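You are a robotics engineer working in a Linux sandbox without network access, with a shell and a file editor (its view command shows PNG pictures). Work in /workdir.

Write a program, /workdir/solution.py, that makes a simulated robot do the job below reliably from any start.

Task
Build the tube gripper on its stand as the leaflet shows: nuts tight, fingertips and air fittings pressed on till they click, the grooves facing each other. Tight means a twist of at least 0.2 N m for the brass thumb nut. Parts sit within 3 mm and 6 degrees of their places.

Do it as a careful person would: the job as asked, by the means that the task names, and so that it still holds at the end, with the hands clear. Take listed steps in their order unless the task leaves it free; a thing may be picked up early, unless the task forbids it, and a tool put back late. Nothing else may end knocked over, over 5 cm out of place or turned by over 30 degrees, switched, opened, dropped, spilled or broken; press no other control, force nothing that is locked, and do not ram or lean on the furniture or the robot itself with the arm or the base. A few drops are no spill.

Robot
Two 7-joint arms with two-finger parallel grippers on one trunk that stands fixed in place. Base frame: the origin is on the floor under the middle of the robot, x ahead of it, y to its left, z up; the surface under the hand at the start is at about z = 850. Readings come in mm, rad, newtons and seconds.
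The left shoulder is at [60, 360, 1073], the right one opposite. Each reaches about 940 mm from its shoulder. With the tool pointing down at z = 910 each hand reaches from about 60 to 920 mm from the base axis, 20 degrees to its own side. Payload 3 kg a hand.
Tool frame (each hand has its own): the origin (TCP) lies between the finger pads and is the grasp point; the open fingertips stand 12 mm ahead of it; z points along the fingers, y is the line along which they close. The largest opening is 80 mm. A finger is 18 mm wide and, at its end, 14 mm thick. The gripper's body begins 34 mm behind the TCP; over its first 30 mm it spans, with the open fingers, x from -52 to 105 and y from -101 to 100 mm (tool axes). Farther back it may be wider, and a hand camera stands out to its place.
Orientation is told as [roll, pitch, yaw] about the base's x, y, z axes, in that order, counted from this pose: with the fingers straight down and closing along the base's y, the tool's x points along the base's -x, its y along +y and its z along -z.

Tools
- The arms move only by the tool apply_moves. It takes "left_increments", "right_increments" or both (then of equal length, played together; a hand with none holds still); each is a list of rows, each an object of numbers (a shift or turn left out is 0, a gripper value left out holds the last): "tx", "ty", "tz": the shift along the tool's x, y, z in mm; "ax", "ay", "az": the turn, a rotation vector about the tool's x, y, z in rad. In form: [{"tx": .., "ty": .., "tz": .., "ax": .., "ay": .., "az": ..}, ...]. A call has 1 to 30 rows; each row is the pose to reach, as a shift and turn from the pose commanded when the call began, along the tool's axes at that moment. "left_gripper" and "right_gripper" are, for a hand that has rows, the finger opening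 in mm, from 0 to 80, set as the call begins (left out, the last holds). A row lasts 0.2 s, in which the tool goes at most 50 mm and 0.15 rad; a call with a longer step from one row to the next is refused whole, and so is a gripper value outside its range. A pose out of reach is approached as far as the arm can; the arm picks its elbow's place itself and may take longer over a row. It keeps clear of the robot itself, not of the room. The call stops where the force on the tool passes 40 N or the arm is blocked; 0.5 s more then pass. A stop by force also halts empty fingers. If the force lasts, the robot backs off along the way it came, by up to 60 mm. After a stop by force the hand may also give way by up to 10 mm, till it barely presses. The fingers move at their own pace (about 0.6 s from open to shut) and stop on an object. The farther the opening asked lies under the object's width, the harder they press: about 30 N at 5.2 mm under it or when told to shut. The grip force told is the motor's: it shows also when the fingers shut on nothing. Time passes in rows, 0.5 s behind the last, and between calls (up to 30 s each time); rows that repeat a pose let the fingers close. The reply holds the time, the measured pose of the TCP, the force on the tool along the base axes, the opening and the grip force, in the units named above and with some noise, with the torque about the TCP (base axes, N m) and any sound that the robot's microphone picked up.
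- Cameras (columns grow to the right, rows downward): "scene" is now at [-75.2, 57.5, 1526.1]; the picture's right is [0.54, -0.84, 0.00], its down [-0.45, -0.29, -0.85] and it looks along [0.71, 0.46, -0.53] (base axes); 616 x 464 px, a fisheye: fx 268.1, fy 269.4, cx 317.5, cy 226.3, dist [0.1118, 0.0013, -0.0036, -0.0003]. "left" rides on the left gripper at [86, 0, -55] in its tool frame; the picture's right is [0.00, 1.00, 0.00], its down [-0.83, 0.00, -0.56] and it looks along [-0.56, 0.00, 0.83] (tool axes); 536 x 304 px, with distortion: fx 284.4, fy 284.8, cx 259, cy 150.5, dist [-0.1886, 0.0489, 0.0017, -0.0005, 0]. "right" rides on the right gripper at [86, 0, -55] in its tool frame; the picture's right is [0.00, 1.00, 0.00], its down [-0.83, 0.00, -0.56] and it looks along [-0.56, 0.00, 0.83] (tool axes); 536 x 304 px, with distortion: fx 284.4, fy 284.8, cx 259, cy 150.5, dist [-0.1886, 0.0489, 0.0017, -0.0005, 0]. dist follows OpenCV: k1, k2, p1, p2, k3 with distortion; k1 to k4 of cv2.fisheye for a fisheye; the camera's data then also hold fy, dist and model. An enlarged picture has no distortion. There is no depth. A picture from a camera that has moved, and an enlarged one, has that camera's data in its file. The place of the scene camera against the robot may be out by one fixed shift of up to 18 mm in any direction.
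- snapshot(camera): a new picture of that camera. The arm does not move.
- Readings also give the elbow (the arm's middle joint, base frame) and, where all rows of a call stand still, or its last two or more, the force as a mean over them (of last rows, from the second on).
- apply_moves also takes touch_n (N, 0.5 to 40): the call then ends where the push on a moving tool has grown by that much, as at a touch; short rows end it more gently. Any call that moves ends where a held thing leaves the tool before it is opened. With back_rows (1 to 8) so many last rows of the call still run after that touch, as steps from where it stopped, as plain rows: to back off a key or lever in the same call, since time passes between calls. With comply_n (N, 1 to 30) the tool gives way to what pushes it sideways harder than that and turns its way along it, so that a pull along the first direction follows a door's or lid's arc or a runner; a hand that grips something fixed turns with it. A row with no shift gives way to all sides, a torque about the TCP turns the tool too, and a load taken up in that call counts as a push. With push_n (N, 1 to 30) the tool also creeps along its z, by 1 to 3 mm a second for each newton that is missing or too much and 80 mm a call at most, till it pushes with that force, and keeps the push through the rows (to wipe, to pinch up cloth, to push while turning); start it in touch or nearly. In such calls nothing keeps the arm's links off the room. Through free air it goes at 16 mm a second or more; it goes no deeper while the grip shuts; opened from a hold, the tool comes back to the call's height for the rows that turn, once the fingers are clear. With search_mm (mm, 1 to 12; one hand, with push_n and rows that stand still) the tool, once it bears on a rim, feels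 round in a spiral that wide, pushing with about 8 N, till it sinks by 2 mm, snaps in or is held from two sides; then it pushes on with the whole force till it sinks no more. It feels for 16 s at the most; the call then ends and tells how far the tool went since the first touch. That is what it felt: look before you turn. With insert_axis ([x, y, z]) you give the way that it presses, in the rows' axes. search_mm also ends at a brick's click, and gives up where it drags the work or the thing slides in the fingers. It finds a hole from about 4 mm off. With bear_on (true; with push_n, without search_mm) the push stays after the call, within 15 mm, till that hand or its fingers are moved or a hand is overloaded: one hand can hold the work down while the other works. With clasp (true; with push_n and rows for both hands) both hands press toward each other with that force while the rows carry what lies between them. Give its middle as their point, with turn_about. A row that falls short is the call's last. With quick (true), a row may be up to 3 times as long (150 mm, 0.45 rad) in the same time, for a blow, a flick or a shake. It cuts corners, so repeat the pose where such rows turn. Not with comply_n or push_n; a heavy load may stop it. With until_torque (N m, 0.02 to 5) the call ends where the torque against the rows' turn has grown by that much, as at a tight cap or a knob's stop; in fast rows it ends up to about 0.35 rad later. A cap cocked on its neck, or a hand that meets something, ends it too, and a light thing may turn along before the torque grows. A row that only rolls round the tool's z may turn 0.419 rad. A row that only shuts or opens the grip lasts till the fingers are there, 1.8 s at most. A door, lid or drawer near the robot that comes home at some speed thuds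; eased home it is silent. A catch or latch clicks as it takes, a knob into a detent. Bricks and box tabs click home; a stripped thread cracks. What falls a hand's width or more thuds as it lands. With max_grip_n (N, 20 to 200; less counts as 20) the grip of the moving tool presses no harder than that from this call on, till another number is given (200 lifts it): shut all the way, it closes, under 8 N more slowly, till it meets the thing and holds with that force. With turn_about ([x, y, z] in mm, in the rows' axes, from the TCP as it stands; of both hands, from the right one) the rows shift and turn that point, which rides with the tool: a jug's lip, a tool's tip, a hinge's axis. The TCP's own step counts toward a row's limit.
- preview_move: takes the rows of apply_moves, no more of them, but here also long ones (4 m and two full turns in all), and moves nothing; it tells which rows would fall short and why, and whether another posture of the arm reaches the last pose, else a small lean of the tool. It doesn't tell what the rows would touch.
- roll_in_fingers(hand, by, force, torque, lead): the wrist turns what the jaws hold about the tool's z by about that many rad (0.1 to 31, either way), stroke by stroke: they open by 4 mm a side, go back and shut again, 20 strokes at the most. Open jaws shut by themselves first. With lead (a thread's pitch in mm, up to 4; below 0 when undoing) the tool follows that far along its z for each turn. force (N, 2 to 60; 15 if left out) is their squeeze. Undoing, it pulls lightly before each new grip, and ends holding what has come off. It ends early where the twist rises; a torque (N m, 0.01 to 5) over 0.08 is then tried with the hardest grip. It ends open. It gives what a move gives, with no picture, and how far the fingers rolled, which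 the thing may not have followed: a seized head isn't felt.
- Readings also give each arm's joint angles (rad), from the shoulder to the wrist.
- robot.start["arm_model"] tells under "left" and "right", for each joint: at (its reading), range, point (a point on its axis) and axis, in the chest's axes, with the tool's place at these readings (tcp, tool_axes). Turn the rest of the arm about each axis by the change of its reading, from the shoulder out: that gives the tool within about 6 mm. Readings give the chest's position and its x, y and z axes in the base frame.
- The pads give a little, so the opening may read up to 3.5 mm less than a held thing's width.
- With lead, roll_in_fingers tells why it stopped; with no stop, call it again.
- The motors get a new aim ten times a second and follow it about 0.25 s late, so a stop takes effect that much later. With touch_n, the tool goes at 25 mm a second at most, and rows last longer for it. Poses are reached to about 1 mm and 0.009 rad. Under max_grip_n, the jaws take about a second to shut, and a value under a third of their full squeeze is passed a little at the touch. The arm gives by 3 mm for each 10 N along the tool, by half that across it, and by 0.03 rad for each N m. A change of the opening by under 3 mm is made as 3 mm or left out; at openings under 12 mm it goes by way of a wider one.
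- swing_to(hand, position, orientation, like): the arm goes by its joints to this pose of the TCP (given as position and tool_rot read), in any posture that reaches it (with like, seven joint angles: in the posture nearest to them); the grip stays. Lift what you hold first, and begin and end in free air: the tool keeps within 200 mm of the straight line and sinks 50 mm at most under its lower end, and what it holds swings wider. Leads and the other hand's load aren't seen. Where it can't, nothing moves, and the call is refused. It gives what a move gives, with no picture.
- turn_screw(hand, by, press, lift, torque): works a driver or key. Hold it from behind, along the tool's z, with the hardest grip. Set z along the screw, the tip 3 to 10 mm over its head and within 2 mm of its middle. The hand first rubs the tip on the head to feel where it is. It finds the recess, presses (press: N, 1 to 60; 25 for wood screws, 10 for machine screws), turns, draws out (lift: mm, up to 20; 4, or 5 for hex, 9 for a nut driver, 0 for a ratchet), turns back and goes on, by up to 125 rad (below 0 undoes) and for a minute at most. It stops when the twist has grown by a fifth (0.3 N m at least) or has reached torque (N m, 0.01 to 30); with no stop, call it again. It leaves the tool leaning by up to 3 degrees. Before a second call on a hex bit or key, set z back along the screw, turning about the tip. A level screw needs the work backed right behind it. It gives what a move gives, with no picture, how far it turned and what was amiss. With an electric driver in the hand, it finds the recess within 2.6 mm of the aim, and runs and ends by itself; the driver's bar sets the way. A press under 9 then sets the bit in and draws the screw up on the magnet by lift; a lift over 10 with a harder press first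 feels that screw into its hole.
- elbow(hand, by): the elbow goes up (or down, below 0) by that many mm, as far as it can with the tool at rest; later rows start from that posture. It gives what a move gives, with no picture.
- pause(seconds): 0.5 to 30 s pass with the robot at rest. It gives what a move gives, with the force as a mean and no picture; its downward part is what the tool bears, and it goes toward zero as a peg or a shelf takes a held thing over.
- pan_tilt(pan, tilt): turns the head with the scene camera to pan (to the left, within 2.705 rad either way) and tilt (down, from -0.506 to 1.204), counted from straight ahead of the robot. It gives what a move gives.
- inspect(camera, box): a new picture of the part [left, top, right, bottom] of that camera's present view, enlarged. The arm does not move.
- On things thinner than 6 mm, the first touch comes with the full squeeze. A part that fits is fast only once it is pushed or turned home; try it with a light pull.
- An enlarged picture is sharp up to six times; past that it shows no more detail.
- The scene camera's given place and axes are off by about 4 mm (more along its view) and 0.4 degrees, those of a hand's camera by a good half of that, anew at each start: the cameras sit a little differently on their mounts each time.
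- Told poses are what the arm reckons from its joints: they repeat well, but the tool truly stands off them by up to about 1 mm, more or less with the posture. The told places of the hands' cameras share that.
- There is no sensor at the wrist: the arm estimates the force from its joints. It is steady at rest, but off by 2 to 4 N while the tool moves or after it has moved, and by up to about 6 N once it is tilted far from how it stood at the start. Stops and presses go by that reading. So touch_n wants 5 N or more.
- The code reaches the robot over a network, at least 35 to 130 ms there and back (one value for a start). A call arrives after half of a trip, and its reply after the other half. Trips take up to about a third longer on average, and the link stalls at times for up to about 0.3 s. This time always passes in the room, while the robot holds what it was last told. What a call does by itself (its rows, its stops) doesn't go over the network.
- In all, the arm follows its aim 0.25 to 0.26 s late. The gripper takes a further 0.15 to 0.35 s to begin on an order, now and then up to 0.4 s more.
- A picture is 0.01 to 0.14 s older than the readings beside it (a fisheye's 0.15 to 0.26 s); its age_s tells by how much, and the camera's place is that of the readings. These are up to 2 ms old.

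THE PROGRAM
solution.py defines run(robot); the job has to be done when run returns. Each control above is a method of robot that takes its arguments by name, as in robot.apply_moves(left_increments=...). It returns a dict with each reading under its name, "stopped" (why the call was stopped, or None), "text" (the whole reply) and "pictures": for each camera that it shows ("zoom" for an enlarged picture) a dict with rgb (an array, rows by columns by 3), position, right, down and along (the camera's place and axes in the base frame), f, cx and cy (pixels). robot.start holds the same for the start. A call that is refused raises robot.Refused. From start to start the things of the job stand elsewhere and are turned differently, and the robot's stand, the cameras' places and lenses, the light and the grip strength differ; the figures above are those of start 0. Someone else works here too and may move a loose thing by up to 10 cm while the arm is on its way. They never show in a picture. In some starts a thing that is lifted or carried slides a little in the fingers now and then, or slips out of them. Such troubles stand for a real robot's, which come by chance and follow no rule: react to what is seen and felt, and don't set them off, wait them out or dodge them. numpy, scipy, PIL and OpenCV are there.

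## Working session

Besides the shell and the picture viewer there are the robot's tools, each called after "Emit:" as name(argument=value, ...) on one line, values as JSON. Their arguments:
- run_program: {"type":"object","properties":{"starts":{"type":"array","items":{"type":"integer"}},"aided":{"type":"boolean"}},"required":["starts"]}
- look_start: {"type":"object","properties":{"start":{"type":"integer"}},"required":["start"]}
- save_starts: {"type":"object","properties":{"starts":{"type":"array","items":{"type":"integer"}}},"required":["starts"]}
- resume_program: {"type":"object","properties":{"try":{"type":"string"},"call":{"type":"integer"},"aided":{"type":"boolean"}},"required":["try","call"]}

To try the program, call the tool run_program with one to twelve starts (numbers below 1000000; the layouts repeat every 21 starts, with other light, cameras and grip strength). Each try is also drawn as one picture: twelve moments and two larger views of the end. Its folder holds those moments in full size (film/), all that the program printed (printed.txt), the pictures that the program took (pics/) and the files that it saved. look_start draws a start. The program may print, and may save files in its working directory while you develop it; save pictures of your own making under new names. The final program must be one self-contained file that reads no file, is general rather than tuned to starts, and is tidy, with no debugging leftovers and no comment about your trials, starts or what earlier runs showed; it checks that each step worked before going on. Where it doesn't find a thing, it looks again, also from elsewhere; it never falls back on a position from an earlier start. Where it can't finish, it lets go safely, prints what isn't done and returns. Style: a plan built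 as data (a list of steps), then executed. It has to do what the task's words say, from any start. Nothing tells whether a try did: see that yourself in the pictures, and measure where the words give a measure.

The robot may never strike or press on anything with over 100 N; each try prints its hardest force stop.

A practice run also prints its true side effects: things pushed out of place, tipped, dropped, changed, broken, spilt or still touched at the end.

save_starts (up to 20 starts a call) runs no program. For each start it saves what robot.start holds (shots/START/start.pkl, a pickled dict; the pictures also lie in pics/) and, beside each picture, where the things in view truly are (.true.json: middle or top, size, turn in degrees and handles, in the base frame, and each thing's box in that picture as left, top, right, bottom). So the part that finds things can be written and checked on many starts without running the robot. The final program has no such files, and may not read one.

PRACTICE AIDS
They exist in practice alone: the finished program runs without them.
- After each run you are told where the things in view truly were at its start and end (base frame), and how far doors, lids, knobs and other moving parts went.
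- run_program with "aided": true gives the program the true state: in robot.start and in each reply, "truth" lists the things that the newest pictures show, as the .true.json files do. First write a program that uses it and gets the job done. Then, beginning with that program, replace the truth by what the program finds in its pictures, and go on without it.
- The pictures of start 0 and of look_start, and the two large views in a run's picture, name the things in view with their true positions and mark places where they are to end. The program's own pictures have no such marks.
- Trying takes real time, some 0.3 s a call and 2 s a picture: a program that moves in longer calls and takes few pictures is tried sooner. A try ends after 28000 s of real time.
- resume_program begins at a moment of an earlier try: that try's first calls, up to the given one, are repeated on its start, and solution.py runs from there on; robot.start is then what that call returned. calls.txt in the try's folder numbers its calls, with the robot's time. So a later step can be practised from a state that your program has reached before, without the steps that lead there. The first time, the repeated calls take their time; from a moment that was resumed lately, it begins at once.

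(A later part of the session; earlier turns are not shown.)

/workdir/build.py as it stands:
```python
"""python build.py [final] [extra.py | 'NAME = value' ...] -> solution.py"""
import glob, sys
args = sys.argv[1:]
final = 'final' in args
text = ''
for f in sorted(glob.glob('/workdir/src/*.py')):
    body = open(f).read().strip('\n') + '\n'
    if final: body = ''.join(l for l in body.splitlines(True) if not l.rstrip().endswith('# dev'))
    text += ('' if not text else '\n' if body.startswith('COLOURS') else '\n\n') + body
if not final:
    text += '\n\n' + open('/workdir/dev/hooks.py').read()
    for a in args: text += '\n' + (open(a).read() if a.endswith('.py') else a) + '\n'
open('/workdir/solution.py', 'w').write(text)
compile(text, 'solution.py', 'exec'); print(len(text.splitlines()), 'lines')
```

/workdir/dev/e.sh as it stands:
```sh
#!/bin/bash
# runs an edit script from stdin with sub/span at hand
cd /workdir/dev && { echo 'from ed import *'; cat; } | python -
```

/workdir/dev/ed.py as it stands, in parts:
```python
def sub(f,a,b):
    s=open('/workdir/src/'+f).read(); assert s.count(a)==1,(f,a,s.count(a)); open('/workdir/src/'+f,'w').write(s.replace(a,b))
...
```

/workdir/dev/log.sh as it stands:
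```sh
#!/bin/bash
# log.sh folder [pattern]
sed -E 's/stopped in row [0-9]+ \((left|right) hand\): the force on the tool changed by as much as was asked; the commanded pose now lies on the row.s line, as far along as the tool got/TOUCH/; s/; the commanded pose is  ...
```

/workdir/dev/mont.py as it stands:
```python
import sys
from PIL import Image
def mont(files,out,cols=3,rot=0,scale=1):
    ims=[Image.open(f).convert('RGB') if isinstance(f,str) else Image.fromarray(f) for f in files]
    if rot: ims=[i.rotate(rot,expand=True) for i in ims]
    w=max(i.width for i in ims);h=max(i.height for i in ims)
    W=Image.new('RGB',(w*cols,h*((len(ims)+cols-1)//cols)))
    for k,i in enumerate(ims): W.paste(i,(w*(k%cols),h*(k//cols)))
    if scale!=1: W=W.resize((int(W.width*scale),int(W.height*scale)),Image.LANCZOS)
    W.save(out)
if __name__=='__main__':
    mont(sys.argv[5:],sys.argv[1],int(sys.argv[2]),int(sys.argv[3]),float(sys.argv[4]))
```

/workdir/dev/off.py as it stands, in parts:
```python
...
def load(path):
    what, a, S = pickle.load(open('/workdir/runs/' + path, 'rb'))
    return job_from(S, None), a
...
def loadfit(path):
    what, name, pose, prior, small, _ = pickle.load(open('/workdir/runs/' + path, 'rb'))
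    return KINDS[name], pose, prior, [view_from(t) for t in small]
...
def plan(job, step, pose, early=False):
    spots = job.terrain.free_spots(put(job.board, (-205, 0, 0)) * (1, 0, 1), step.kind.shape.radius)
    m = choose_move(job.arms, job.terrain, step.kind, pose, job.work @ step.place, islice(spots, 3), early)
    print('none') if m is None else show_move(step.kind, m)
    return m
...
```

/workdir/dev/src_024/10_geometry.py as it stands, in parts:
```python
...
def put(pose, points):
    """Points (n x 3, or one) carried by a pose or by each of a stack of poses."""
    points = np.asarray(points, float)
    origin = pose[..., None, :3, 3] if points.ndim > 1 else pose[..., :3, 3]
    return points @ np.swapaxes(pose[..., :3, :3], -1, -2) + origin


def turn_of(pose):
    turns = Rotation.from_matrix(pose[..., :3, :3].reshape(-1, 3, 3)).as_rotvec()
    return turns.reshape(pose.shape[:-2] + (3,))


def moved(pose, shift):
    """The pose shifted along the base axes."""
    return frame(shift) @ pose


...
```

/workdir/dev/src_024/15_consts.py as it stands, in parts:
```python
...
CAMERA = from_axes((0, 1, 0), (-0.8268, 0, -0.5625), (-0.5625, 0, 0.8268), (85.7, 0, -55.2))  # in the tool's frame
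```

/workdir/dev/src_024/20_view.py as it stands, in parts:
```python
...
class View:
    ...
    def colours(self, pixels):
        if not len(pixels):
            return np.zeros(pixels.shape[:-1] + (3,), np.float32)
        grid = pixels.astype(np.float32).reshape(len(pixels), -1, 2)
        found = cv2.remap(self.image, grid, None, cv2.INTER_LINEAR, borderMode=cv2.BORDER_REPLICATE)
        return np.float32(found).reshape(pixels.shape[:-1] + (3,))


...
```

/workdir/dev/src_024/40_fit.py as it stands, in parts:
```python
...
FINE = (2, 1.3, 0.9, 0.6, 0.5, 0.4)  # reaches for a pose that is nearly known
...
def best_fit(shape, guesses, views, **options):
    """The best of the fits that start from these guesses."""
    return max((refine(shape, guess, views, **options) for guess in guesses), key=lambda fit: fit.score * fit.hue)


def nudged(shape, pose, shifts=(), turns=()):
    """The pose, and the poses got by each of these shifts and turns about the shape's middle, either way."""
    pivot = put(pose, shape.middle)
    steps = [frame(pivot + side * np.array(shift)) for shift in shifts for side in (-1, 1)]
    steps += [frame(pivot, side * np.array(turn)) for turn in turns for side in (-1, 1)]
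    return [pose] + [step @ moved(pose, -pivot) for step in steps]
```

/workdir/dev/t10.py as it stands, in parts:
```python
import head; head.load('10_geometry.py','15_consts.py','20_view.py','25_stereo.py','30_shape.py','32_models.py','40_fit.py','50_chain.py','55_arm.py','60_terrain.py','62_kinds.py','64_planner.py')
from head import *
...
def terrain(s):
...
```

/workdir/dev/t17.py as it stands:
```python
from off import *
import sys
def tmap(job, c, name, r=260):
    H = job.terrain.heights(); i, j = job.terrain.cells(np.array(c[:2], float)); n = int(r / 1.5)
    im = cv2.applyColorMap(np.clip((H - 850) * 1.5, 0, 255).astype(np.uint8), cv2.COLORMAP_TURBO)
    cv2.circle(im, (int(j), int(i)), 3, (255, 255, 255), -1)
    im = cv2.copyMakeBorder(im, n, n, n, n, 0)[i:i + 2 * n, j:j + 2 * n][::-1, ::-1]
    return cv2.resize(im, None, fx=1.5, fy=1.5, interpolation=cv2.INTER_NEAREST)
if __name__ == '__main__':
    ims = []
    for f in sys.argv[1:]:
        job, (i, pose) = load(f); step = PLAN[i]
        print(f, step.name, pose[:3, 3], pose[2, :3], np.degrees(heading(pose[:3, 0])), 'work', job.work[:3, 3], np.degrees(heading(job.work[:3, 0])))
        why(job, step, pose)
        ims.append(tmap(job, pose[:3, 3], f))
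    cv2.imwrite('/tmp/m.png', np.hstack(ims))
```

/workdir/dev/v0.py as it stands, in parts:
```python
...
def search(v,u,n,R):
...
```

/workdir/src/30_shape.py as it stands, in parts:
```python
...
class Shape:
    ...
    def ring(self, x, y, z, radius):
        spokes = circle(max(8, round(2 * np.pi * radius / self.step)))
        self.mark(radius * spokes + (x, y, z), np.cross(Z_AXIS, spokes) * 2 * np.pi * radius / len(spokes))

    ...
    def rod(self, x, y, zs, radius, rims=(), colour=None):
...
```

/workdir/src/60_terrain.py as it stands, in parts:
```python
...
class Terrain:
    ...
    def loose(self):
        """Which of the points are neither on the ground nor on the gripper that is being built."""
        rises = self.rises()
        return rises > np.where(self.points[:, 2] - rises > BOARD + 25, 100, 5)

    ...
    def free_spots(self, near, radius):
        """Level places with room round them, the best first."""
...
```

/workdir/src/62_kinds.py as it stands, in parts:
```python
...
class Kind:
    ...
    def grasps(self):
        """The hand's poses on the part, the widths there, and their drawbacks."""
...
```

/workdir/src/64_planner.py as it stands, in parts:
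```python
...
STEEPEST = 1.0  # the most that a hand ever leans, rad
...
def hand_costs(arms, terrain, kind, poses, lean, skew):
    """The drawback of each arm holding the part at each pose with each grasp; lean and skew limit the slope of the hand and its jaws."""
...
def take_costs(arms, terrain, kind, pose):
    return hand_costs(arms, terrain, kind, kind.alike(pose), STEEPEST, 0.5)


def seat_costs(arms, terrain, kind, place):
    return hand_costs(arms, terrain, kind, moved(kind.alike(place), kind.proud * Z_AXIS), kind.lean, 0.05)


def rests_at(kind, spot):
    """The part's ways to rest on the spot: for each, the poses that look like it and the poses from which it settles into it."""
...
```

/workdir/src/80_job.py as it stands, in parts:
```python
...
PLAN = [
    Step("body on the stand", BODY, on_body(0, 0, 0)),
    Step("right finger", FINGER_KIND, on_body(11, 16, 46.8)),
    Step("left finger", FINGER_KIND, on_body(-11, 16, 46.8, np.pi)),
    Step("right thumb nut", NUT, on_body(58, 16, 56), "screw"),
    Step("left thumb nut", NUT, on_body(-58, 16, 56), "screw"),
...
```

View /tmp/a.png

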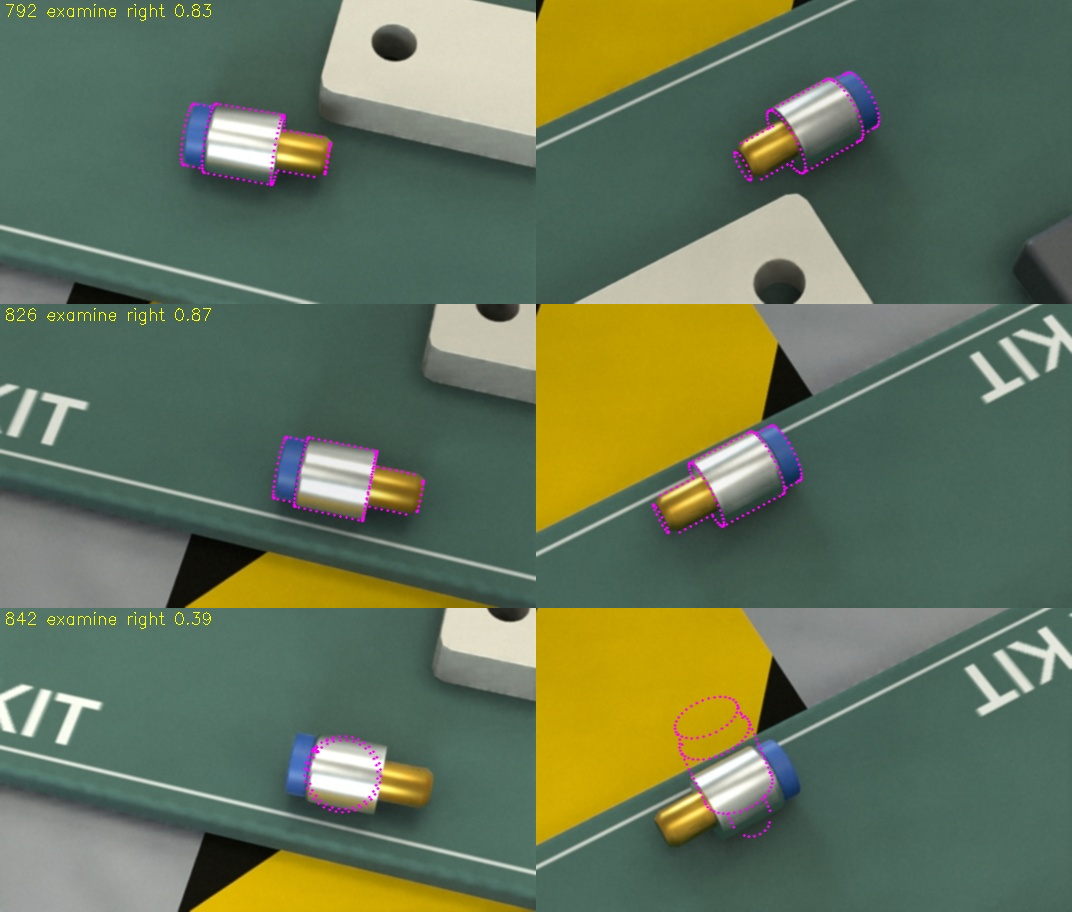

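```bash
cd /workdir/dev && cat > t22.py <<'EOF'
from off import *
from t17 import tmap
job, (i, pose) = load(sys.argv[1]); step = PLAN[i]; kind = step.kind
plan(job, step, pose)
front = put(job.board, (-205, 0, 0)) * (1, 0, 1)
print(list(islice(job.terrain.free_spots(front, kind.shape.radius), 5)))
place = job.work @ step.place
takes = take_costs(job.arms, job.terrain, kind, pose); seats = seat_costs(job.arms, job.terrain, kind, place); own = kind.grasps[2]
print('direct', (takes.min(1) + seats.min(1) + own).min())
for spot in islice(job.terrain.free_spots(front, kind.shape.radius), 3):
    for rest in rests_at(kind, spot):
        c = hand_costs(job.arms, job.terrain, kind, rest[0], STEEPEST, .05)
        print(spot, rest[0][0][:3, 2], 'seat from rest', (c.min(1) + seats.min(1) + own).min(), 'take to rest', (c.min(1) + takes.min(1) + own).min())
cv2.imwrite('/tmp/m.png', tmap(job, front + (100, 0, 0), '', 350))
EOF
python t22.py 026_start6/state/0792_nomove.pkl; python t22.py 026_start19/state/0179_nomove.pkl | head -3; W=190 ./log.sh 026_start19 | awk '$1>=160 && $1<=215' | head -30
```

```text
none
[array([454.49,   0.  , 851.  ]), array([ 454.49, -110.  ,  851.  ]), array([454.49, 110.  , 851.  ]), array([604.49, 130.  , 859.02]), array([ 454.49, -220.  ,  851.  ])]
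direct inf
[454.49   0.   851.  ] [-1.  0.  0.] seat from rest inf take to rest 0.888492082953453
[454.49   0.   851.  ] [-0.71 -0.71  0.  ] seat from rest inf take to rest 0.9624128842353821
[454.49   0.   851.  ] [-0. -1.  0.] seat from rest inf take to rest 4.559934666156769
[454.49   0.   851.  ] [ 0.71 -0.71  0.  ] seat from rest inf take to rest 1.1287659311294556
[454.49   0.   851.  ] [ 1. -0.  0.] seat from rest inf take to rest 0.9760885441303253
[454.49   0.   851.  ] [0.71 0.71 0.  ] seat from rest inf take to rest 0.8865732157230377
[454.49   0.   851.  ] [0. 1. 0.] seat from rest inf take to rest 4.407971819639206
[454.49   0.   851.  ] [-0.71  0.71  0.  ] seat from rest inf take to rest 0.8180002772808075
[454.49   0.   851.  ] [0. 0. 1.] seat from rest 1.9796939229965211 take to rest inf
[ 454.49 -110.    851.  ] [-1.  0.  0.] seat from rest inf take to rest 0.9048504436016083
[ 454.49 -110.    851.  ] [-0.71 -0.71  0.  ] seat from rest inf take to rest 1.009704818725586
[ 454.49 -110.    851.  ] [-0. -1.  0.] seat from rest inf take to rest 1.0996919775009155
[ 454.49 -110.    851.  ] [ 0.71 -0.71  0.  ] seat from rest inf take to rest 1.0380312705039978
[ 454.49 -110.    851.  ] [ 1. -0.  0.] seat from rest inf take to rest 1.010273745059967
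[ 454.49 -110.    851.  ] [0.71 0.71 0.  ] seat from rest inf take to rest 0.9458112174272537
[ 454.49 -110.    851.  ] [0. 1. 0.] seat from rest inf take to rest 0.8722156488895416
[ 454.49 -110.    851.  ] [-0.71  0.71  0.  ] seat from rest inf take to rest 0.8323681333661079
[ 454.49 -110.    851.  ] [0. 0. 1.] seat from rest 1.96782949924469 take to rest inf
[454.49 110.   851.  ] [-1.  0.  0.] seat from rest inf take to rest 0.8685068690776825
[454.49 110.   851.  ] [-0.71 -0.71  0.  ] seat from rest inf take to rest 0.9399308466911316
[454.49 110.   851.  ] [-0. -1.  0.] seat from rest inf take to rest 1.0793376767635345
[454.49 110.   851.  ] [ 0.71 -0.71  0.  ] seat from rest inf take to rest 1.1414472365379333
[454.49 110.   851.  ] [ 1. -0.  0.] seat from rest inf take to rest 0.990458300113678
[454.49 110.   851.  ] [0.71 0.71 0.  ] seat from rest inf take to rest 0.9043112748861313
[454.49 110.   851.  ] [0. 1. 0.] seat from rest inf take to rest 0.9029609167575836
[454.49 110.   851.  ] [-0.71  0.71  0.  ] seat from rest inf take to rest 0.8333617651462555
[454.49 110.   851.  ] [0. 0. 1.] seat from rest 1.9662244653701784 take to rest inf
none
[array([ 381.81, -100.  ,  851.  ]), array([371.81, 170.  , 851.  ]), array([ 401.81, -210.  ,  851.  ]), array([381.81, 280.  , 851.  ]), array([661.81, -10.  , 859.01])]
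direct inf
 160 197s work 0.73 score 91 at [617.2 158.5 872.5] up [0. -0. 1.] low 858.7 d [-0.11 0.31 -0.99] [-0. 0. 0.1] deg
 162 199s in hand gripper body 0.80 score 299 at [614. 158.3 942.7] up [-0.01 -0.01 1. ] low 908.9 d [0.22 -0.31 -1.77] [0.2 0.4 0.2] deg
 162 199s room 24.82
 166 205s lower TOUCH [0.11 0.15 0.64] [-0.7, 1.2, -2.1]
 169 208s work 0.68 score 99 at [616.3 156.2 872.4] up [0. -0. 1.] low 858.6 d [-0.91 -2.26 -0.11] [-0. -0. -0.3] deg
 169 208s seat gripper body 0.71 score 321 at [613.2 157.4 907.2] up [-0. 0. 1.] low 874.0 d [0.22 1.21 -0.2 ] [0.1 -0.1 0.3] deg
 169 208s ===== right finger
 169 208s likely finger [(0.69, [507.0, 86.0]), (0.56, [635.0, 529.0]), (0.32, [852.0, 173.0]), (0.3, [509.0, 233.0])]
 179 222s examine left finger 0.59 score 61 at [533.4 78.9 868. ] up [0.01 -0.9 0.44] low 848.3
 179 222s NO MOVE
 186 232s likely finger [(0.83, [536.0, 79.0]), (0.61, [533.0, 80.0]), (0.56, [635.0, 529.0]), (0.37, [866.0, 75.0])]
 196 246s examine left finger 0.81 score 142 at [537.8 78.7 876.6] up [0. -0.92 0.4 ] low 858.0
 196 246s move left rest width 10 tcp in part [5. -9.7 34.9] pick [11. -11.] put [-45. -90.] to [410. 5. 853.] up [0. -0.18 0.98] cpu 35 mem 197
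 200 257s pregrasp finger 0.84 score 103 at [537.8 78.7 877.6] up [0. -0.92 0.4 ] low 858.9 d [0.06 0.04 -0. ] [-0.1 -0.1 0.1] deg
 205 264s descent None [-0.13 -0.1 -0.35] gap 9.2 10
 209 270s in hand finger 0.84 score 124 at [381.6 -0.3 895. ] up [0. -0.16 0.99] low 867.0 d [-0.59 -0.34 0.71] [-0.9 0.3 0.2] deg
```

View /workdir/runs/026_start6/film.png

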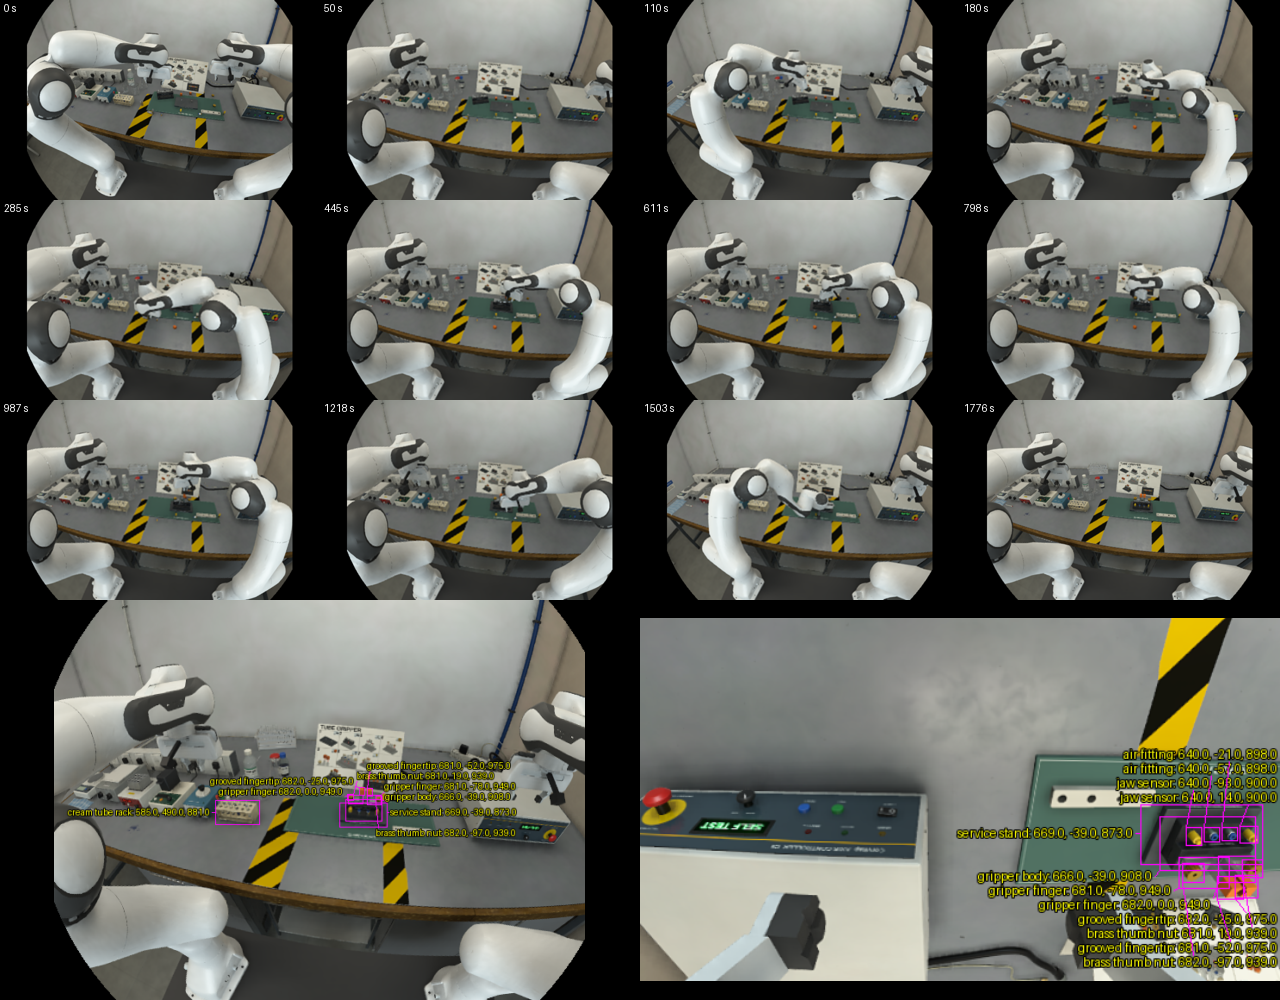

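```bash
cd /workdir/dev && python t22.py 026_start6/state/0792_nomove.pkl >/dev/null; cat > t23.py <<'EOF'
from off import *
job, (i, pose) = load(sys.argv[1])
P = job.terrain.points; L = job.terrain.loose()
m = L & (np.abs(P[:,0]-520)<60) & (np.abs(P[:,1]+20)<130)
print(m.sum()); print(np.column_stack([P[m], job.terrain.colours[m]]).round()[::max(1,m.sum()//25)])
EOF
python t23.py 026_start6/state/0792_nomove.pkl
```

```text
807
[[557.  10. 883.  76. 101.  86.]
 [555.   4. 894. 202. 167.  49.]
 [551.  -8. 898.  88. 107.  84.]
 [559.  -2. 899. 165. 158.  81.]
 [556.  10. 897. 145. 117.  13.]
 [551.   9. 893. 148. 123.  17.]
 [561.   4. 885.  82. 108.  91.]
 [552.   3. 897. 155. 126.  14.]
 [558.   4. 894. 182. 158.  67.]
 [551.  -1. 901. 206. 188.  89.]
 [561.   0. 896.  81. 102.  83.]
 [559.  -1. 902.  79. 101.  84.]
 [544.  -3. 882.  95. 103.  93.]
 [555.  -6. 879. 165. 145.  29.]
 [550.   0. 882. 186. 161.  29.]
 [553.   6. 880.  84. 105.  82.]
 [556.   4. 883. 185. 163.  34.]
 [555.   6. 885.  91. 108.  79.]
 [554.   7. 889.  78. 107.  93.]
 [550.  -3. 880. 198. 174.  48.]
 [549.  -3. 884. 156. 148.  72.]
 [548.  -4. 887.  86. 105.  79.]
 [549.  -3. 889. 179. 165.  71.]
 [548.  -5. 893.  78. 106.  90.]
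 [556.  -4. 865. 110. 126. 113.]
 [558.  -5. 869.  57.  83.  71.]]
```

View /tmp/m.png

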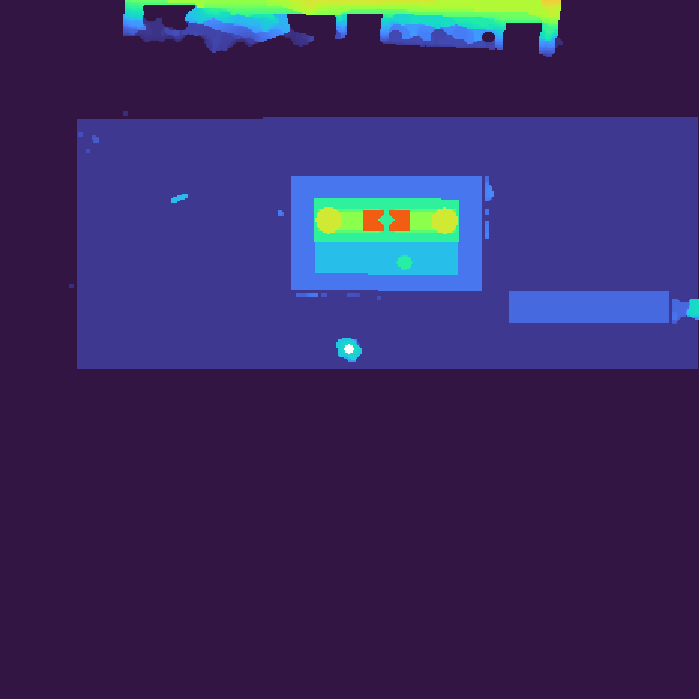

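```bash
cd /workdir && cat > dev/slides.py <<'EOF'
import re, glob, numpy as np
for f in sorted(glob.glob('/workdir/runs/02[0-9]_*/log.txt')):
    last = ''
    for l in open(f):
        if ' move ' in l: last = re.search(r'(final|rest).*(pick.*put \[.*?\])', l); last = last.group(1) + ' ' + last.group(2)
        if 'in hand' in l:
            m = re.search(r'in hand (.*?) share (\S+).* d \[(.*?)\] \[(.*?)\]', l)
            d = np.array(m.group(3).split(), float); r = np.array(m.group(4).split(), float)
            if np.linalg.norm(d) > 2.2 or np.linalg.norm(r) > 4 or 'UNSURE' in l: print(f.split('/')[-2], l.split()[0], m.group(1), m.group(2), d.round(1), r, last)
EOF
python dev/slides.py | cut -c1-150 | tail -70; cat dev/t21.py
```

```text
021_start8 1452 air fitting 0.69 [-0.  -0.1  0. ] [ 6.4 -5.8 -0.2] final pick [42. 48.] put [-50.  15.]
021_start8 1588 air fitting 0.90 [0.2 0.2 0.7] [ 6.  -6.1  0.1] rest pick [  5. -43.] put [ 5. 45.]
021_start8 2004 jaw sensor 0.79 [-0.4  0.4 -0.5] [-0.2  5.8 -0. ] final pick [-5. -5.] put [-5.  0.]
022_start2 146 air fitting 0.80 [ 0.   0.4 -0.2] [-7.1  5.   0.8] rest pick [ 1. 73.] put [ 0. 45.]
022_start2 183 air fitting 0.84 [-0.6  0.  -0.2] [-0.6  0.1  0. ] final pick [-22. 134.] put [ 70. 163.]
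022_start2 246 air fitting 0.83 [ 0.1 -0.5 -0.2] [-0.2  4.5  0. ] final pick [ 56. 162.] put [-35.  -3.]
022_start2 308 jaw sensor 0.81 [ 0.2  0.2 -0.9] [-1.7  4.6 -0. ] final pick [ 0. 35.] put [ 0. 27.]
022_start4 343 air fitting 0.76 [-2.   0.3  1.8] [-0.   4.9 -0.3] rest pick [  44. -178.] put [ 45. 180.]
022_start4 380 air fitting 0.62 [ 0.5 -0.1 -0.2] [-0.7 -0.3 -0. ] final pick [-21. 180.] put [ 70. 179.]
022_start4 433 jaw sensor 0.86 [ 0.4 -0.1  0.6] [ 2.7 -4.3  0. ] final pick [ 0. 20.] put [ 0. 29.]
022_start5 175 air fitting 0.81 [ 0.3  0.6 -0. ] [ 6.1 -6.1  0. ] rest pick [50. 49.] put [ 5. 45.]
022_start5 241 air fitting 0.71 [ 0.8 -0.1 -0.3] [ 0.1 -0.4 -0. ] final pick [-21. 134.] put [  70. -165.]
022_start5 462 jaw sensor 0.86 [ 0.3 -0.1 -1.4] [-2.4  5.5 -0. ] final pick [-1. 30.] put [-0. 31.]
022_start6 232 air fitting 0.80 [ 0.1 -0.2 -0.5] [ 0.1 -1.1 -0. ] final pick [ -22. -134.] put [  70. -180.]
022_start6 385 air fitting 0.67 [ 0.4 -0.8 -0.3] [ 0.  -0.9  0. ] final pick [ -21. -134.] put [  70. -180.]
022_start6 396 air fitting 0.71 [ 0.1 -0.4 -0.3] [-0. -0.  0.] final pick [ -21. -134.] put [  70. -180.]
022_start6 447 air fitting 0.50 [ 1.9 -0.4 -0.8] [-0.5 -1.7  0. ] final pick [ -21. -134.] put [ 70. 165.]
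022_start6 531 jaw sensor 0.82 [ 0.3 -0.1 -0.4] [3.9 3.8 0.1] rest pick [-3.  8.] put [  0. -45.]
023_start3 116 gripper body 0.55 [ 0.   0.5 -4.3] [ 0.5  0.2 -0. ] final pick [-0. 68.] put [  0. -90.]
023_start3 920 jaw sensor 0.82 [ 0.5  0.4 -1.4] [0.2 4.2 0. ] final pick [ -5. -35.] put [-5. -1.]
023_start5 840 jaw sensor 0.81 [ 0.2  0.2 -0.2] [ 0.4  5.9 -0.1] final pick [ -5. -55.] put [-5. -0.]
023_start9 922 jaw sensor 0.80 [-0.4  0.4 -0.6] [-1.   6.1  0. ] final pick [ -6. -40.] put [-5.  3.]
023_start9 965 jaw sensor 0.80 [ 0.2 -0.2 -1.7] [-0.3  4.1  0. ] final pick [ -4. -35.] put [-5.  3.]
024_start0 111 gripper body 0.83 [-0.2 -0.4 -2.3] [-0.5  0.1  0.2] final pick [ -0. -22.] put [  0. -89.]
024_start0 153 finger 0.81 [-0.7 -0.3 -3.9] [-1.   1.1 -0.5] final pick [ 0. 10.] put [  -0. -179.]
024_start0 228 thumb nut 0.82 [ 0.4  0.  -3.3] [-0.3  1.4 -0. ] rest pick [-0. 14.] put [ 0. 30.]
024_start10 175 gripper body 0.67 [-0.6  1.2 -4. ] [ 1.7 -0.4  0.1] final pick [  -1. -170.] put [  0. -90.]
024_start10 205 gripper body 0.62 [ 0.2 -0.6 -3.6] [ 1.  -1.8 -0.2] final pick [1. 9.] put [ 0. 90.]
024_start10 293 gripper body 0.77 [-0.3  1.3 -4.6] [ 0.  -0.9  0.1] final pick [  -1. -170.] put [  0. -90.]
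024_start10 529 gripper body 0.73 [-0.7  0.7 -4. ] [ 0.  -1.2  0.2] final pick [  -1. -171.] put [  0. -90.]
024_start11 926 jaw sensor 0.82 [-0.   0.2 -0. ] [ 0.4  5.1 -0. ] final pick [ -5. -44.] put [-5.  0.]
024_start11 960 jaw sensor 0.73 [-0.   0.2 -0.9] [ 5.1  5.1 -0.3] rest pick [ 2. -0.] put [  5. -45.]
024_start13 971 jaw sensor 0.81 [ 0.2  0.2 -0.3] [-0.1  4.9 -0. ] final pick [ -4. -45.] put [-5. -1.]
024_start15 112 gripper body 0.73 [-0.4 -0.3 -2.6] [0.1 1.  0.2] final pick [ 0. 51.] put [  0. -90.]
024_start8 113 gripper body 0.82 [-0.3  0.4 -2.2] [-0.   0.2 -0. ] final pick [  1. -95.] put [  0. -90.]
025_start0 153 gripper body 0.82 [ 0.6 -0.4 -2.8] [-1.   0.5  0.2] final pick [ -0. -22.] put [  0. -89.]
025_start0 210 finger 0.89 [-0.8 -0.7 -2.8] [-0.2  0.6  0.3] final pick [ 0. 10.] put [   0. -179.]
025_start0 818 fingertip 0.95 [ 0.1 -0.6 -4.3] [ 0.3  0.2 -0.1] final pick [-0.  1.] put [  0. -89.]
025_start0 1193 jaw sensor 0.78 [ 0.3 -0.  -2.2] [-0.7 -1.2  0. ] final pick [-19. -40.] put [-20. -29.]
025_start10 735 air fitting 0.82 [ 0.2  0.1 -0.4] [-5.9  6.3  0.2] rest pick [  1. 109.] put [ 0. 45.]
025_start10 822 jaw sensor 0.78 [-0.3 -1.   0. ] [-0.2  6.9 -0. ] final pick [ -5. -50.] put [-5.  0.]
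025_start10 854 jaw sensor 0.77 [-0.3 -0.8 -0.9] [ 0.2  7.7 -0. ] final pick [ -6. -13.] put [-5.  0.]
025_start11 661 fingertip 0.93 [ 0.9 -0.6 -0.8] [-3.4 -2.7 -0. ] rest pick [-25. 179.] put [ 45. 135.]
025_start16 159 gripper body 0.81 [-0.   0.1 -5.2] [ 0.3 -0.1 -0.2] final pick [  -0. -176.] put [  0. -89.]
025_start16 727 air fitting 0.69 [ 0.5  0.3 -0.1] [ 2.6 -3.1 -0. ] final pick [-21. -77.] put [  70. -148.]
025_start16 1052 jaw sensor 0.77 [ 0.5  0.4 -0.7] [ 0.6  5.5 -0. ] final pick [ -4. -25.] put [-5.  1.]
025_start16 1096 jaw sensor 0.78 [ 0.1  0.1 -0.3] [-0.   5.3  0. ] final pick [ -5. -50.] put [-5.  1.]
025_start17 722 air fitting 0.82 [ 2.1  0.2 -2.7] [ 0.  -0.9 -0. ] final pick [ 50. -62.] put [-40.  12.]
025_start17 834 jaw sensor 0.80 [-0.2  0.4 -0.2] [ 0.2  5.9 -0. ] final pick [ -5. -35.] put [-5. -2.]
026_start14 733 fingertip 0.51 [ 0.7  0.7 -0.8] [ 0.5 -0.  -0.2] final pick [  0. -47.] put [ -0. -89.]
026_start14 773 air fitting 0.46 [-0.3  0.8  1.1] [ 0.2  0.  -0.1] rest pick [  1. -32.] put [ 0. -0.]
026_start14 887 air fitting 0.78 [ 0.2 -0.3 -0.4] [-0.6  4.1  0. ] final pick [ 51. 136.] put [-40.   1.]
026_start14 940 jaw sensor 0.78 [-0.4  1.2  0. ] [-1.3  5.1  0.1] final pick [ -4. -12.] put [-5.  1.]
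026_start14 982 jaw sensor 0.67 [-0.2  1.4 -0.1] [-0.7  6.5  0. ] final pick [ -5. -50.] put [-5.  0.]
026_start18 182 gripper body 0.80 [-0.6  0.2 -2.2] [-0.4  1.   0.1] final pick [   1. -123.] put [  0. -90.]
026_start18 279 thumb nut 0.70 [ 0.3 -0.8  0.5] [-4.7 -3.   0.1] rest pick [  14. -180.] put [ 35. -60.]
026_start18 855 air fitting 0.83 [ 0.4 -0.7 -0.6] [ 6.5 -5.7  0.3] rest pick [  5. -20.] put [   5. -135.]
026_start18 972 air fitting 0.79 [-0.2 -0.1 -0.4] [-6.   6.2  0.1] rest pick [  5. -50.] put [   5. -135.]
026_start18 1059 jaw sensor 0.83 [ 0.2  0.1 -1.5] [-0.9  5.3  0.1] final pick [ -6. -40.] put [-5.  0.]
026_start19 1007 air fitting 0.83 [-0.  -0.1 -0.5] [ 6.   6.1 -0.2] rest pick [ 20. -46.] put [  5. -45.]
026_start2 175 finger 0.51 [ 0.1 -0.   0. ] [-0.6 -0.4  0. ] final pick [ 0. 59.] put [ -0. -93.]
026_start2 185 finger 0.53 [ 0.3 -0.1  0.3] [-0.9  0.4 -0.1] final pick [ 0. 59.] put [ -0. -93.]
026_start2 919 jaw sensor 0.81 [0.2 0.  0.8] [ -1. -10.  -0.] final pick [-14. -55.] put [-15.  -3.]
026_start4 163 gripper body 0.37 [-0.2  0.1 -4.7] [0.5 0.  0.2] final pick [-0. 70.] put [  0. -90.]
026_start4 174 gripper body 0.53 [-0.1 -0.  -5.6] [0.4 1.  0.2] final pick [-0. 70.] put [  0. -90.]
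026_start4 185 gripper body 0.38 [ 0.3  0.4 -4.5] [1.  0.8 0.2] final pick [-0. 70.] put [  0. -90.]
026_start4 193 gripper body 0.45 [ 0.2 -0.2 -5.1] [-1.1 -0.6 -0.2] final pick [-0. 70.] put [  0. -90.]
026_start4 689 fingertip 0.94 [ 0.2  0.5 -3.4] [-0.2  0.1 -0. ] final pick [-0. -0.] put [-0. 90.]
026_start4 931 jaw sensor 0.80 [ 0.2 -0.1  0.3] [-0.1 -4.9  0. ] final pick [-6. 30.] put [-5. -0.]
026_start6 209 finger 0.86 [-0.4 -0.1 -3.1] [-0.3 -0.2  0.2] final pick [ -0. 167.] put [0. 0.]
from off import *
import glob
def model(z1, z0, r0=6, top=43):
    shape = Shape(1.5)
    shape.rod(0, 0, (1.2, 22), 6)
    if z1: shape.ring(0, 0, z1, 6)
    if z0 is not None: shape.ring(0, 0, z0, r0)
    shape.solid(np.vstack([4.8 * circle(12) + (0, 0, z) for z in (0, 1.2)]))
    shape.rod(0, 0, (22, 37), 6.85, rims=(0,), colour="yellow")
    shape.rod(0, 0, (38, top), 4, rims=(1,), colour="yellow")
    return shape
data = []
for f in sorted(glob.glob('/workdir/runs/02[3-6]_*/fits/*_in.pkl')):
    kind, pose, prior, views = loadfit(f.replace('/workdir/runs/', ''))
    if kind is SENSOR and prior[2, 2] > .99: data.append((f, prior, views))
print(len(data))
def test(shape, slack=0.08):
    out = []
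    for f, prior, views in data:
        tool = views[0].pose @ inv(CAMERA)
        fit = best_fit(shape, nudged(shape, prior, [2 * tool[:3, 2]], [0.15 * tool[:3, 1]]), views, slack=(0.6, 1, 0.8, 0.02, slack, 0.02), axes=tool[:3, :3], reaches=FINE[1:])
        out.append((fit.score, fit.share, np.degrees(turn_of(fit.pose @ inv(prior)) @ tool[:3, 1]), *((put(fit.pose, shape.middle) - put(prior, shape.middle)) @ tool[:3, :3])))
    out = np.array(out); return 'mean %s rms tilt %.1f big %d' % (out.mean(0), np.sqrt((out[:, 2] ** 2).mean()), (np.abs(out[:, 2]) > 3).sum())
for a in ((3.2, None), (4, None), (4.5, None), (5, None), (4, 0), (4, 1), (4.5, 1), (4.5, 0), (5, 1), (5, 0), (4.5, .5), (4, .5)):
    print(a, test(model(*a)), flush=True)
```

```bash
cd /workdir && cp -r src dev/src_026 && dev/e.sh <<'EOF'
sub('32_models.py', '''    shape.rod(0, 0, (1.2, 22), 6)
    shape.ring(0, 0, 3.2, 6)
''', '''    shape.rod(0, 0, (1.2, 22), 6, rims=(0,))
    shape.ring(0, 0, 5.2, 6)
''')
EOF
cat dev/ed.py; python build.py && cd dev && cat > t24.py <<'EOF'
from off import *
import glob
def old(shape, pose, views, tool):
    _, y, z = tool[:3, :3].T
    return best_fit(shape, nudged(shape, pose, [2 * z, 4 * z], [0.15 * y]), views, slack=(0.6, 1, 0.8, 0.02, 0.08, 0.02), axes=tool[:3, :3], reaches=FINE[1:])
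def new(shape, pose, views, tool):
    _, y, z = tool[:3, :3].T
    fit, slipped = (best_fit(shape, guesses, views, slack=(0.6, 1, 0.8, 0.02, 0.035, 0.02), axes=tool[:3, :3], reaches=FINE[1:])
                for guesses in (moved(pose, np.outer((-1.5, 0, 1.5, 3), z)), [*moved(pose, np.outer((-3, 4.5, 6, 7.5, 9, 10.5), z)), *nudged(shape, pose, (), [0.08 * y, 0.16 * y])]))
    return slipped if slipped.share > fit.share + 0.08 else fit
from collections import defaultdict
S = defaultdict(list)
for f in sorted(glob.glob('/workdir/runs/02[3-6]_*/fits/*_in.pkl')):
    kind, pose, prior, views = loadfit(f.replace('/workdir/runs/', ''))
    tool = views[0].pose @ inv(CAMERA); shape = kind.shape
    r = []
    for m in (old, new):
        fit = m(shape, prior, views, tool)
        r.append((fit.share, np.degrees(turn_of(fit.pose @ inv(prior)) @ tool[:3, 1]), *((put(fit.pose, shape.middle) - put(prior, shape.middle)) @ tool[:3, :3])))
    r = np.array(r); S[kind.name].append(r)
    if abs(r[1, 1]) > 2.5 or norm(r[0, 2:] - r[1, 2:]) > 1 or r[1, 0] < r[0, 0] - .05 or r[1, 0] < .6: print(f[14:-7].replace('/fits', ''), kind.name, r[0].round(2), r[1].round(2), flush=True)
for k, v in S.items():
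    v = np.array(v); print(k, len(v), 'share', v[:, :, 0].mean(0), 'rms tilt', np.sqrt((v[:, :, 1] ** 2).mean(0)), 'mean tilt', v[:, :, 1].mean(0))
EOF
time python t24.py
```

```text
def sub(f,a,b):
    s=open('/workdir/src/'+f).read(); assert s.count(a)==1,(f,a,s.count(a)); open('/workdir/src/'+f,'w').write(s.replace(a,b))
def span(f,a,b,new):
    s=open('/workdir/src/'+f).read(); i=s.index(a); j=s.index(b,i) if b else len(s); open('/workdir/src/'+f,'w').write(s[:i]+new+s[j:])
1869 lines
023_start3/0116 gripper body [0.55 0.47 0.47 0.03 4.2 ] [0.83 0.5  0.21 0.34 5.73]
023_start3/0181 finger [ 0.92  0.89 -0.41  0.35  0.48] [ 0.92  0.13 -0.75  0.32  1.42]
024_start10/0205 gripper body [ 0.62 -1.91 -0.1  -0.62  3.65] [ 0.59 -1.49 -0.13 -0.66  2.58]
024_start10/0264 gripper body [ 0.67 -0.44 -0.38 -0.6  -1.29] [ 0.7  -0.43 -0.5  -0.83 -0.14]
024_start13/0846 air fitting [ 0.58  0.08 -0.03  0.22  0.27] [0.66 2.87 0.12 0.44 0.09]
024_start15/0684 fingertip [ 0.78 -2.17  0.16 -0.6  -0.25] [ 0.83  0.26 -0.45 -0.59  0.79]
025_start11/0661 fingertip [ 0.93  4.27  0.21 -0.22  1.34] [ 0.92  0.22  0.58 -0.42  0.11]
025_start16/0727 air fitting [0.71 4.06 0.11 0.05 0.61] [ 0.74  4.73  0.16 -0.09  0.62]
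026_start14/0199 gripper body [ 0.59 -0.43  0.64  0.68 -0.57] [ 0.59 -0.42  0.65  0.68 -0.57]
026_start14/0697 fingertip [ 0.58  0.2  -0.19  0.84  1.14] [ 0.59  0.2  -0.11  0.84  1.08]
026_start14/0733 fingertip [0.51 0.53 0.73 0.69 0.81] [0.52 0.46 0.75 0.67 0.78]
026_start14/0773 air fitting [ 0.68 -0.    0.39  1.25 -1.15] [ 0.41 -0.    0.16 -0.   -0.99]
026_start18/0279 thumb nut [ 0.68 -5.9  -0.39 -0.13 -0.89] [ 0.71  1.06 -0.53 -0.28  0.32]
026_start2/0175 finger [ 0.52 -0.56 -0.01  0.1  -0.05] [ 0.57 -1.51 -0.22  0.12 -1.4 ]
026_start2/0185 finger [ 0.55 -0.83 -0.13  0.32 -0.29] [ 0.54 -0.48  0.21  0.3  -1.13]
026_start2/0919 jaw sensor [ 0.79 -4.54 -0.14 -0.01  0.23] [ 0.86 -1.95 -1.15 -0.03  1.15]
026_start4/0163 gripper body [ 0.38  0.46  0.13 -0.17  4.76] [ 0.73 -0.29  0.18 -0.45  7.44]
026_start4/0174 gripper body [ 0.53  0.43  0.02 -0.11  5.59] [ 0.74  0.4  -0.12  0.21  7.34]
026_start4/0185 gripper body [0.38 0.99 0.43 0.31 4.36] [ 0.75  0.28  0.4  -0.16  7.73]
026_start4/0193 gripper body [ 0.45  0.92  0.16 -0.3   5.16] [ 0.8   0.15  0.13 -0.52  7.45]
026_start6/1082 jaw sensor [ 0.87  6.14 -0.37 -0.26  2.07] [ 0.66 11.87 -0.12 -0.24  0.29]
gripper body 43 share [0.73 0.77] rms tilt [0.72 0.66] mean tilt [ 0.03 -0.02]
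finger 55 share [0.81 0.81] rms tilt [0.76 0.63] mean tilt [-0.31 -0.25]
thumb nut 57 share [0.75 0.75] rms tilt [1.26 0.73] mean tilt [0.39 0.42]
fingertip 65 share [0.86 0.86] rms tilt [0.83 0.54] mean tilt [0.27 0.24]
air fitting 69 share [0.81 0.82] rms tilt [2.8  0.96] mean tilt [0.56 0.36]
jaw sensor 47 share [0.87 0.88] rms tilt [1.62 1.99] mean tilt [-0.2  -0.04]
real	1m33.526s
user	1m33.517s
sys	0m0.120s
```

```bash
cd /workdir/dev && W=190 ./log.sh 026_start6 | awk '$1>=1030 && $1<=1130' | head -30; python mont.py /tmp/a.png 2 0 1 ../runs/026_start6/fits/1082_in.jpg ../runs/026_start14/fits/0773_in.jpg ../runs/026_start14/fits/0733_in.jpg ../runs/026_start14/fits/0199_in.jpg; grep calibrate ../runs/02[56]*/log.txt | awk '{print $1, $NF}' | tr '\n' ' '
```

```text
1032 1559s examine right jaw sensor 0.82 score 42 col 0.86 at [594.1 -348.5 881.2] up [-0. 0.01 1. ] low 859.7
1032 1559s move right final width 13.7 tcp in part [-0.2 0. 34. ] pick [-5. 0.] put [-5. -0.] to [641. -92. 879.] up [0. 0. 1.] cpu 93 mem 225
1035 1566s pregrasp jaw sensor 0.82 score 46 col 0.79 at [593.8 -348.2 880.6] up [0.01 -0. 1. ] low 859.0 d [-0.31 0.26 -0.01] [0.1 -0.3 0.2] deg
1040 1573s descent None [-0.11 -0.12 0.22] gap 12.8 13.7
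1041 1574s ASTRAY (array([593.27, -347.97, 927.64]),)
1051 1585s examine right jaw sensor 0.40 score 0 col 0.65 at [585.9 -367.6 863.8] up [1. -0.01 -0.09] low 855.6 UNSURE
1059 1596s likely jaw sensor [(0.63, [593.0, -379.0]), (0.63, [593.0, -379.0]), (0.53, [556.0, 0.0]), (0.39, [654.0, 277.0])]
1069 1609s examine right jaw sensor 0.77 score 43 at [591.4 -375.1 858.2] up [1. 0. 0.05] low 851.3
1069 1609s move right rest width 13.7 tcp in part [8.9 0. 30.4] pick [13. 89.] put [10. 45.] to [470. 15. 858.] up [1. 0. 0.] cpu 98 mem 225
1072 1616s pregrasp jaw sensor 0.84 score 50 col 0.79 at [591.5 -375.3 857.9] up [1. 0. 0.05] low 851.0 d [0.09 -0.19 -0. ] [0.1 -0. 0.1] deg
1077 1622s descent None [0.39 -0.08 -0.44] gap 12.1 13.7
1082 1632s in hand jaw sensor 0.76 score 36 col 0.78 at [455.6 0.1 871.2] up [1. 0. 0.06] low 864.0 d [0.18 -0.18 -1.92] [-2.4 2.4 0.3] deg
1095 1648s examine right jaw sensor 0.82 score 49 col 0.86 at [455.8 1. 857.8] up [1. 0.01 0.04] low 851.0
1095 1648s move left final width 13.7 tcp in part [-8.8 0. 36.3] pick [48. -136.] put [-40. 15.] to [641. -92. 879.] up [0. 0. 1.] cpu 101 mem 225
1100 1660s swung right [-0.19 -0.58 -0.08 2.3 -0.04 1.42 -0.25]
1104 1669s pregrasp jaw sensor 0.85 score 54 col 0.93 at [456.5 2.1 857.8] up [-1. -0. 0.03] low 851.0 d [0.67 1.06 -0. ] [0.1 -0.1 0.1] deg
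1109 1676s descent None [-0.73 -0.71 -0.41] gap 12.5 13.7
1114 1684s work 0.75 score 533 at [670. -38.1 923.1] up [-0. -0. 1.] low 859.6 d [-0.3 0.04 -0.02] [-0. 0.1 0.1] deg
1116 1686s in hand jaw sensor 0.75 score 39 col 0.72 at [640.9 -91.8 930.3] up [-0.03 0.01 1. ] low 908.6 d [0. 0.51 0.09] [0.2 2.1 -0. ] deg
1116 1686s room 6.64
1120 1692s lower None [0.07 0.05 0.27] [1.5, -0.2, 8.4]
1123 1696s work 0.71 score 516 at [670. -38.3 923.1] up [-0. 0. 1.] low 859.7 d [0.04 -0.23 0.07] [0. -0. 0.1] deg
1123 1696s seat jaw sensor 0.85 score 38 col 0.79 at [640.7 -92.6 901. ] up [-0.01 -0.01 1. ] low 879.4 d [0.09 -0.22 0.01] [0.4 0.8 -0. ] deg
1123 1696s ===== left jaw sensor
1123 1696s likely jaw sensor [(0.77, [556.0, -1.0]), (0.39, [654.0, 277.0]), (0.38, [628.0, 277.0]), (0.02, [871.0, -128.0])]
../runs/025_start0/log.txt: 0.87 ../runs/025_start0/log.txt: 0.9 ../runs/025_start10/log.txt: 0.66 ../runs/025_start10/log.txt: 0.82 ../runs/025_start11/log.txt: 0.77 ../runs/025_start11/log.txt: 0.9 ../runs/025_start14/log.txt: 0.69 ../runs/025_start14/log.txt: 0.84 ../runs/025_start16/log.txt: 0.88 ../runs/025_start16/log.txt: 0.81 ../runs/025_start17/log.txt: 0.77 ../runs/025_start17/log.txt: 0.86 ../runs/026_start14/log.txt: 0.69 ../runs/026_start14/log.txt: 0.83 ../runs/026_start18/log.txt: 0.88 ../runs/026_start18/log.txt: 0.9 ../runs/026_start19/log.txt: 0.87 ../runs/026_start19/log.txt: 0.87 ../runs/026_start2/log.txt: 0.87 ../runs/026_start2/log.txt: 0.92 ../runs/026_start4/log.txt: 0.9 ../runs/026_start4/log.txt: 0.88 ../runs/026_start6/log.txt: 0.83 ../runs/026_start6/log.txt: 0.9 
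```

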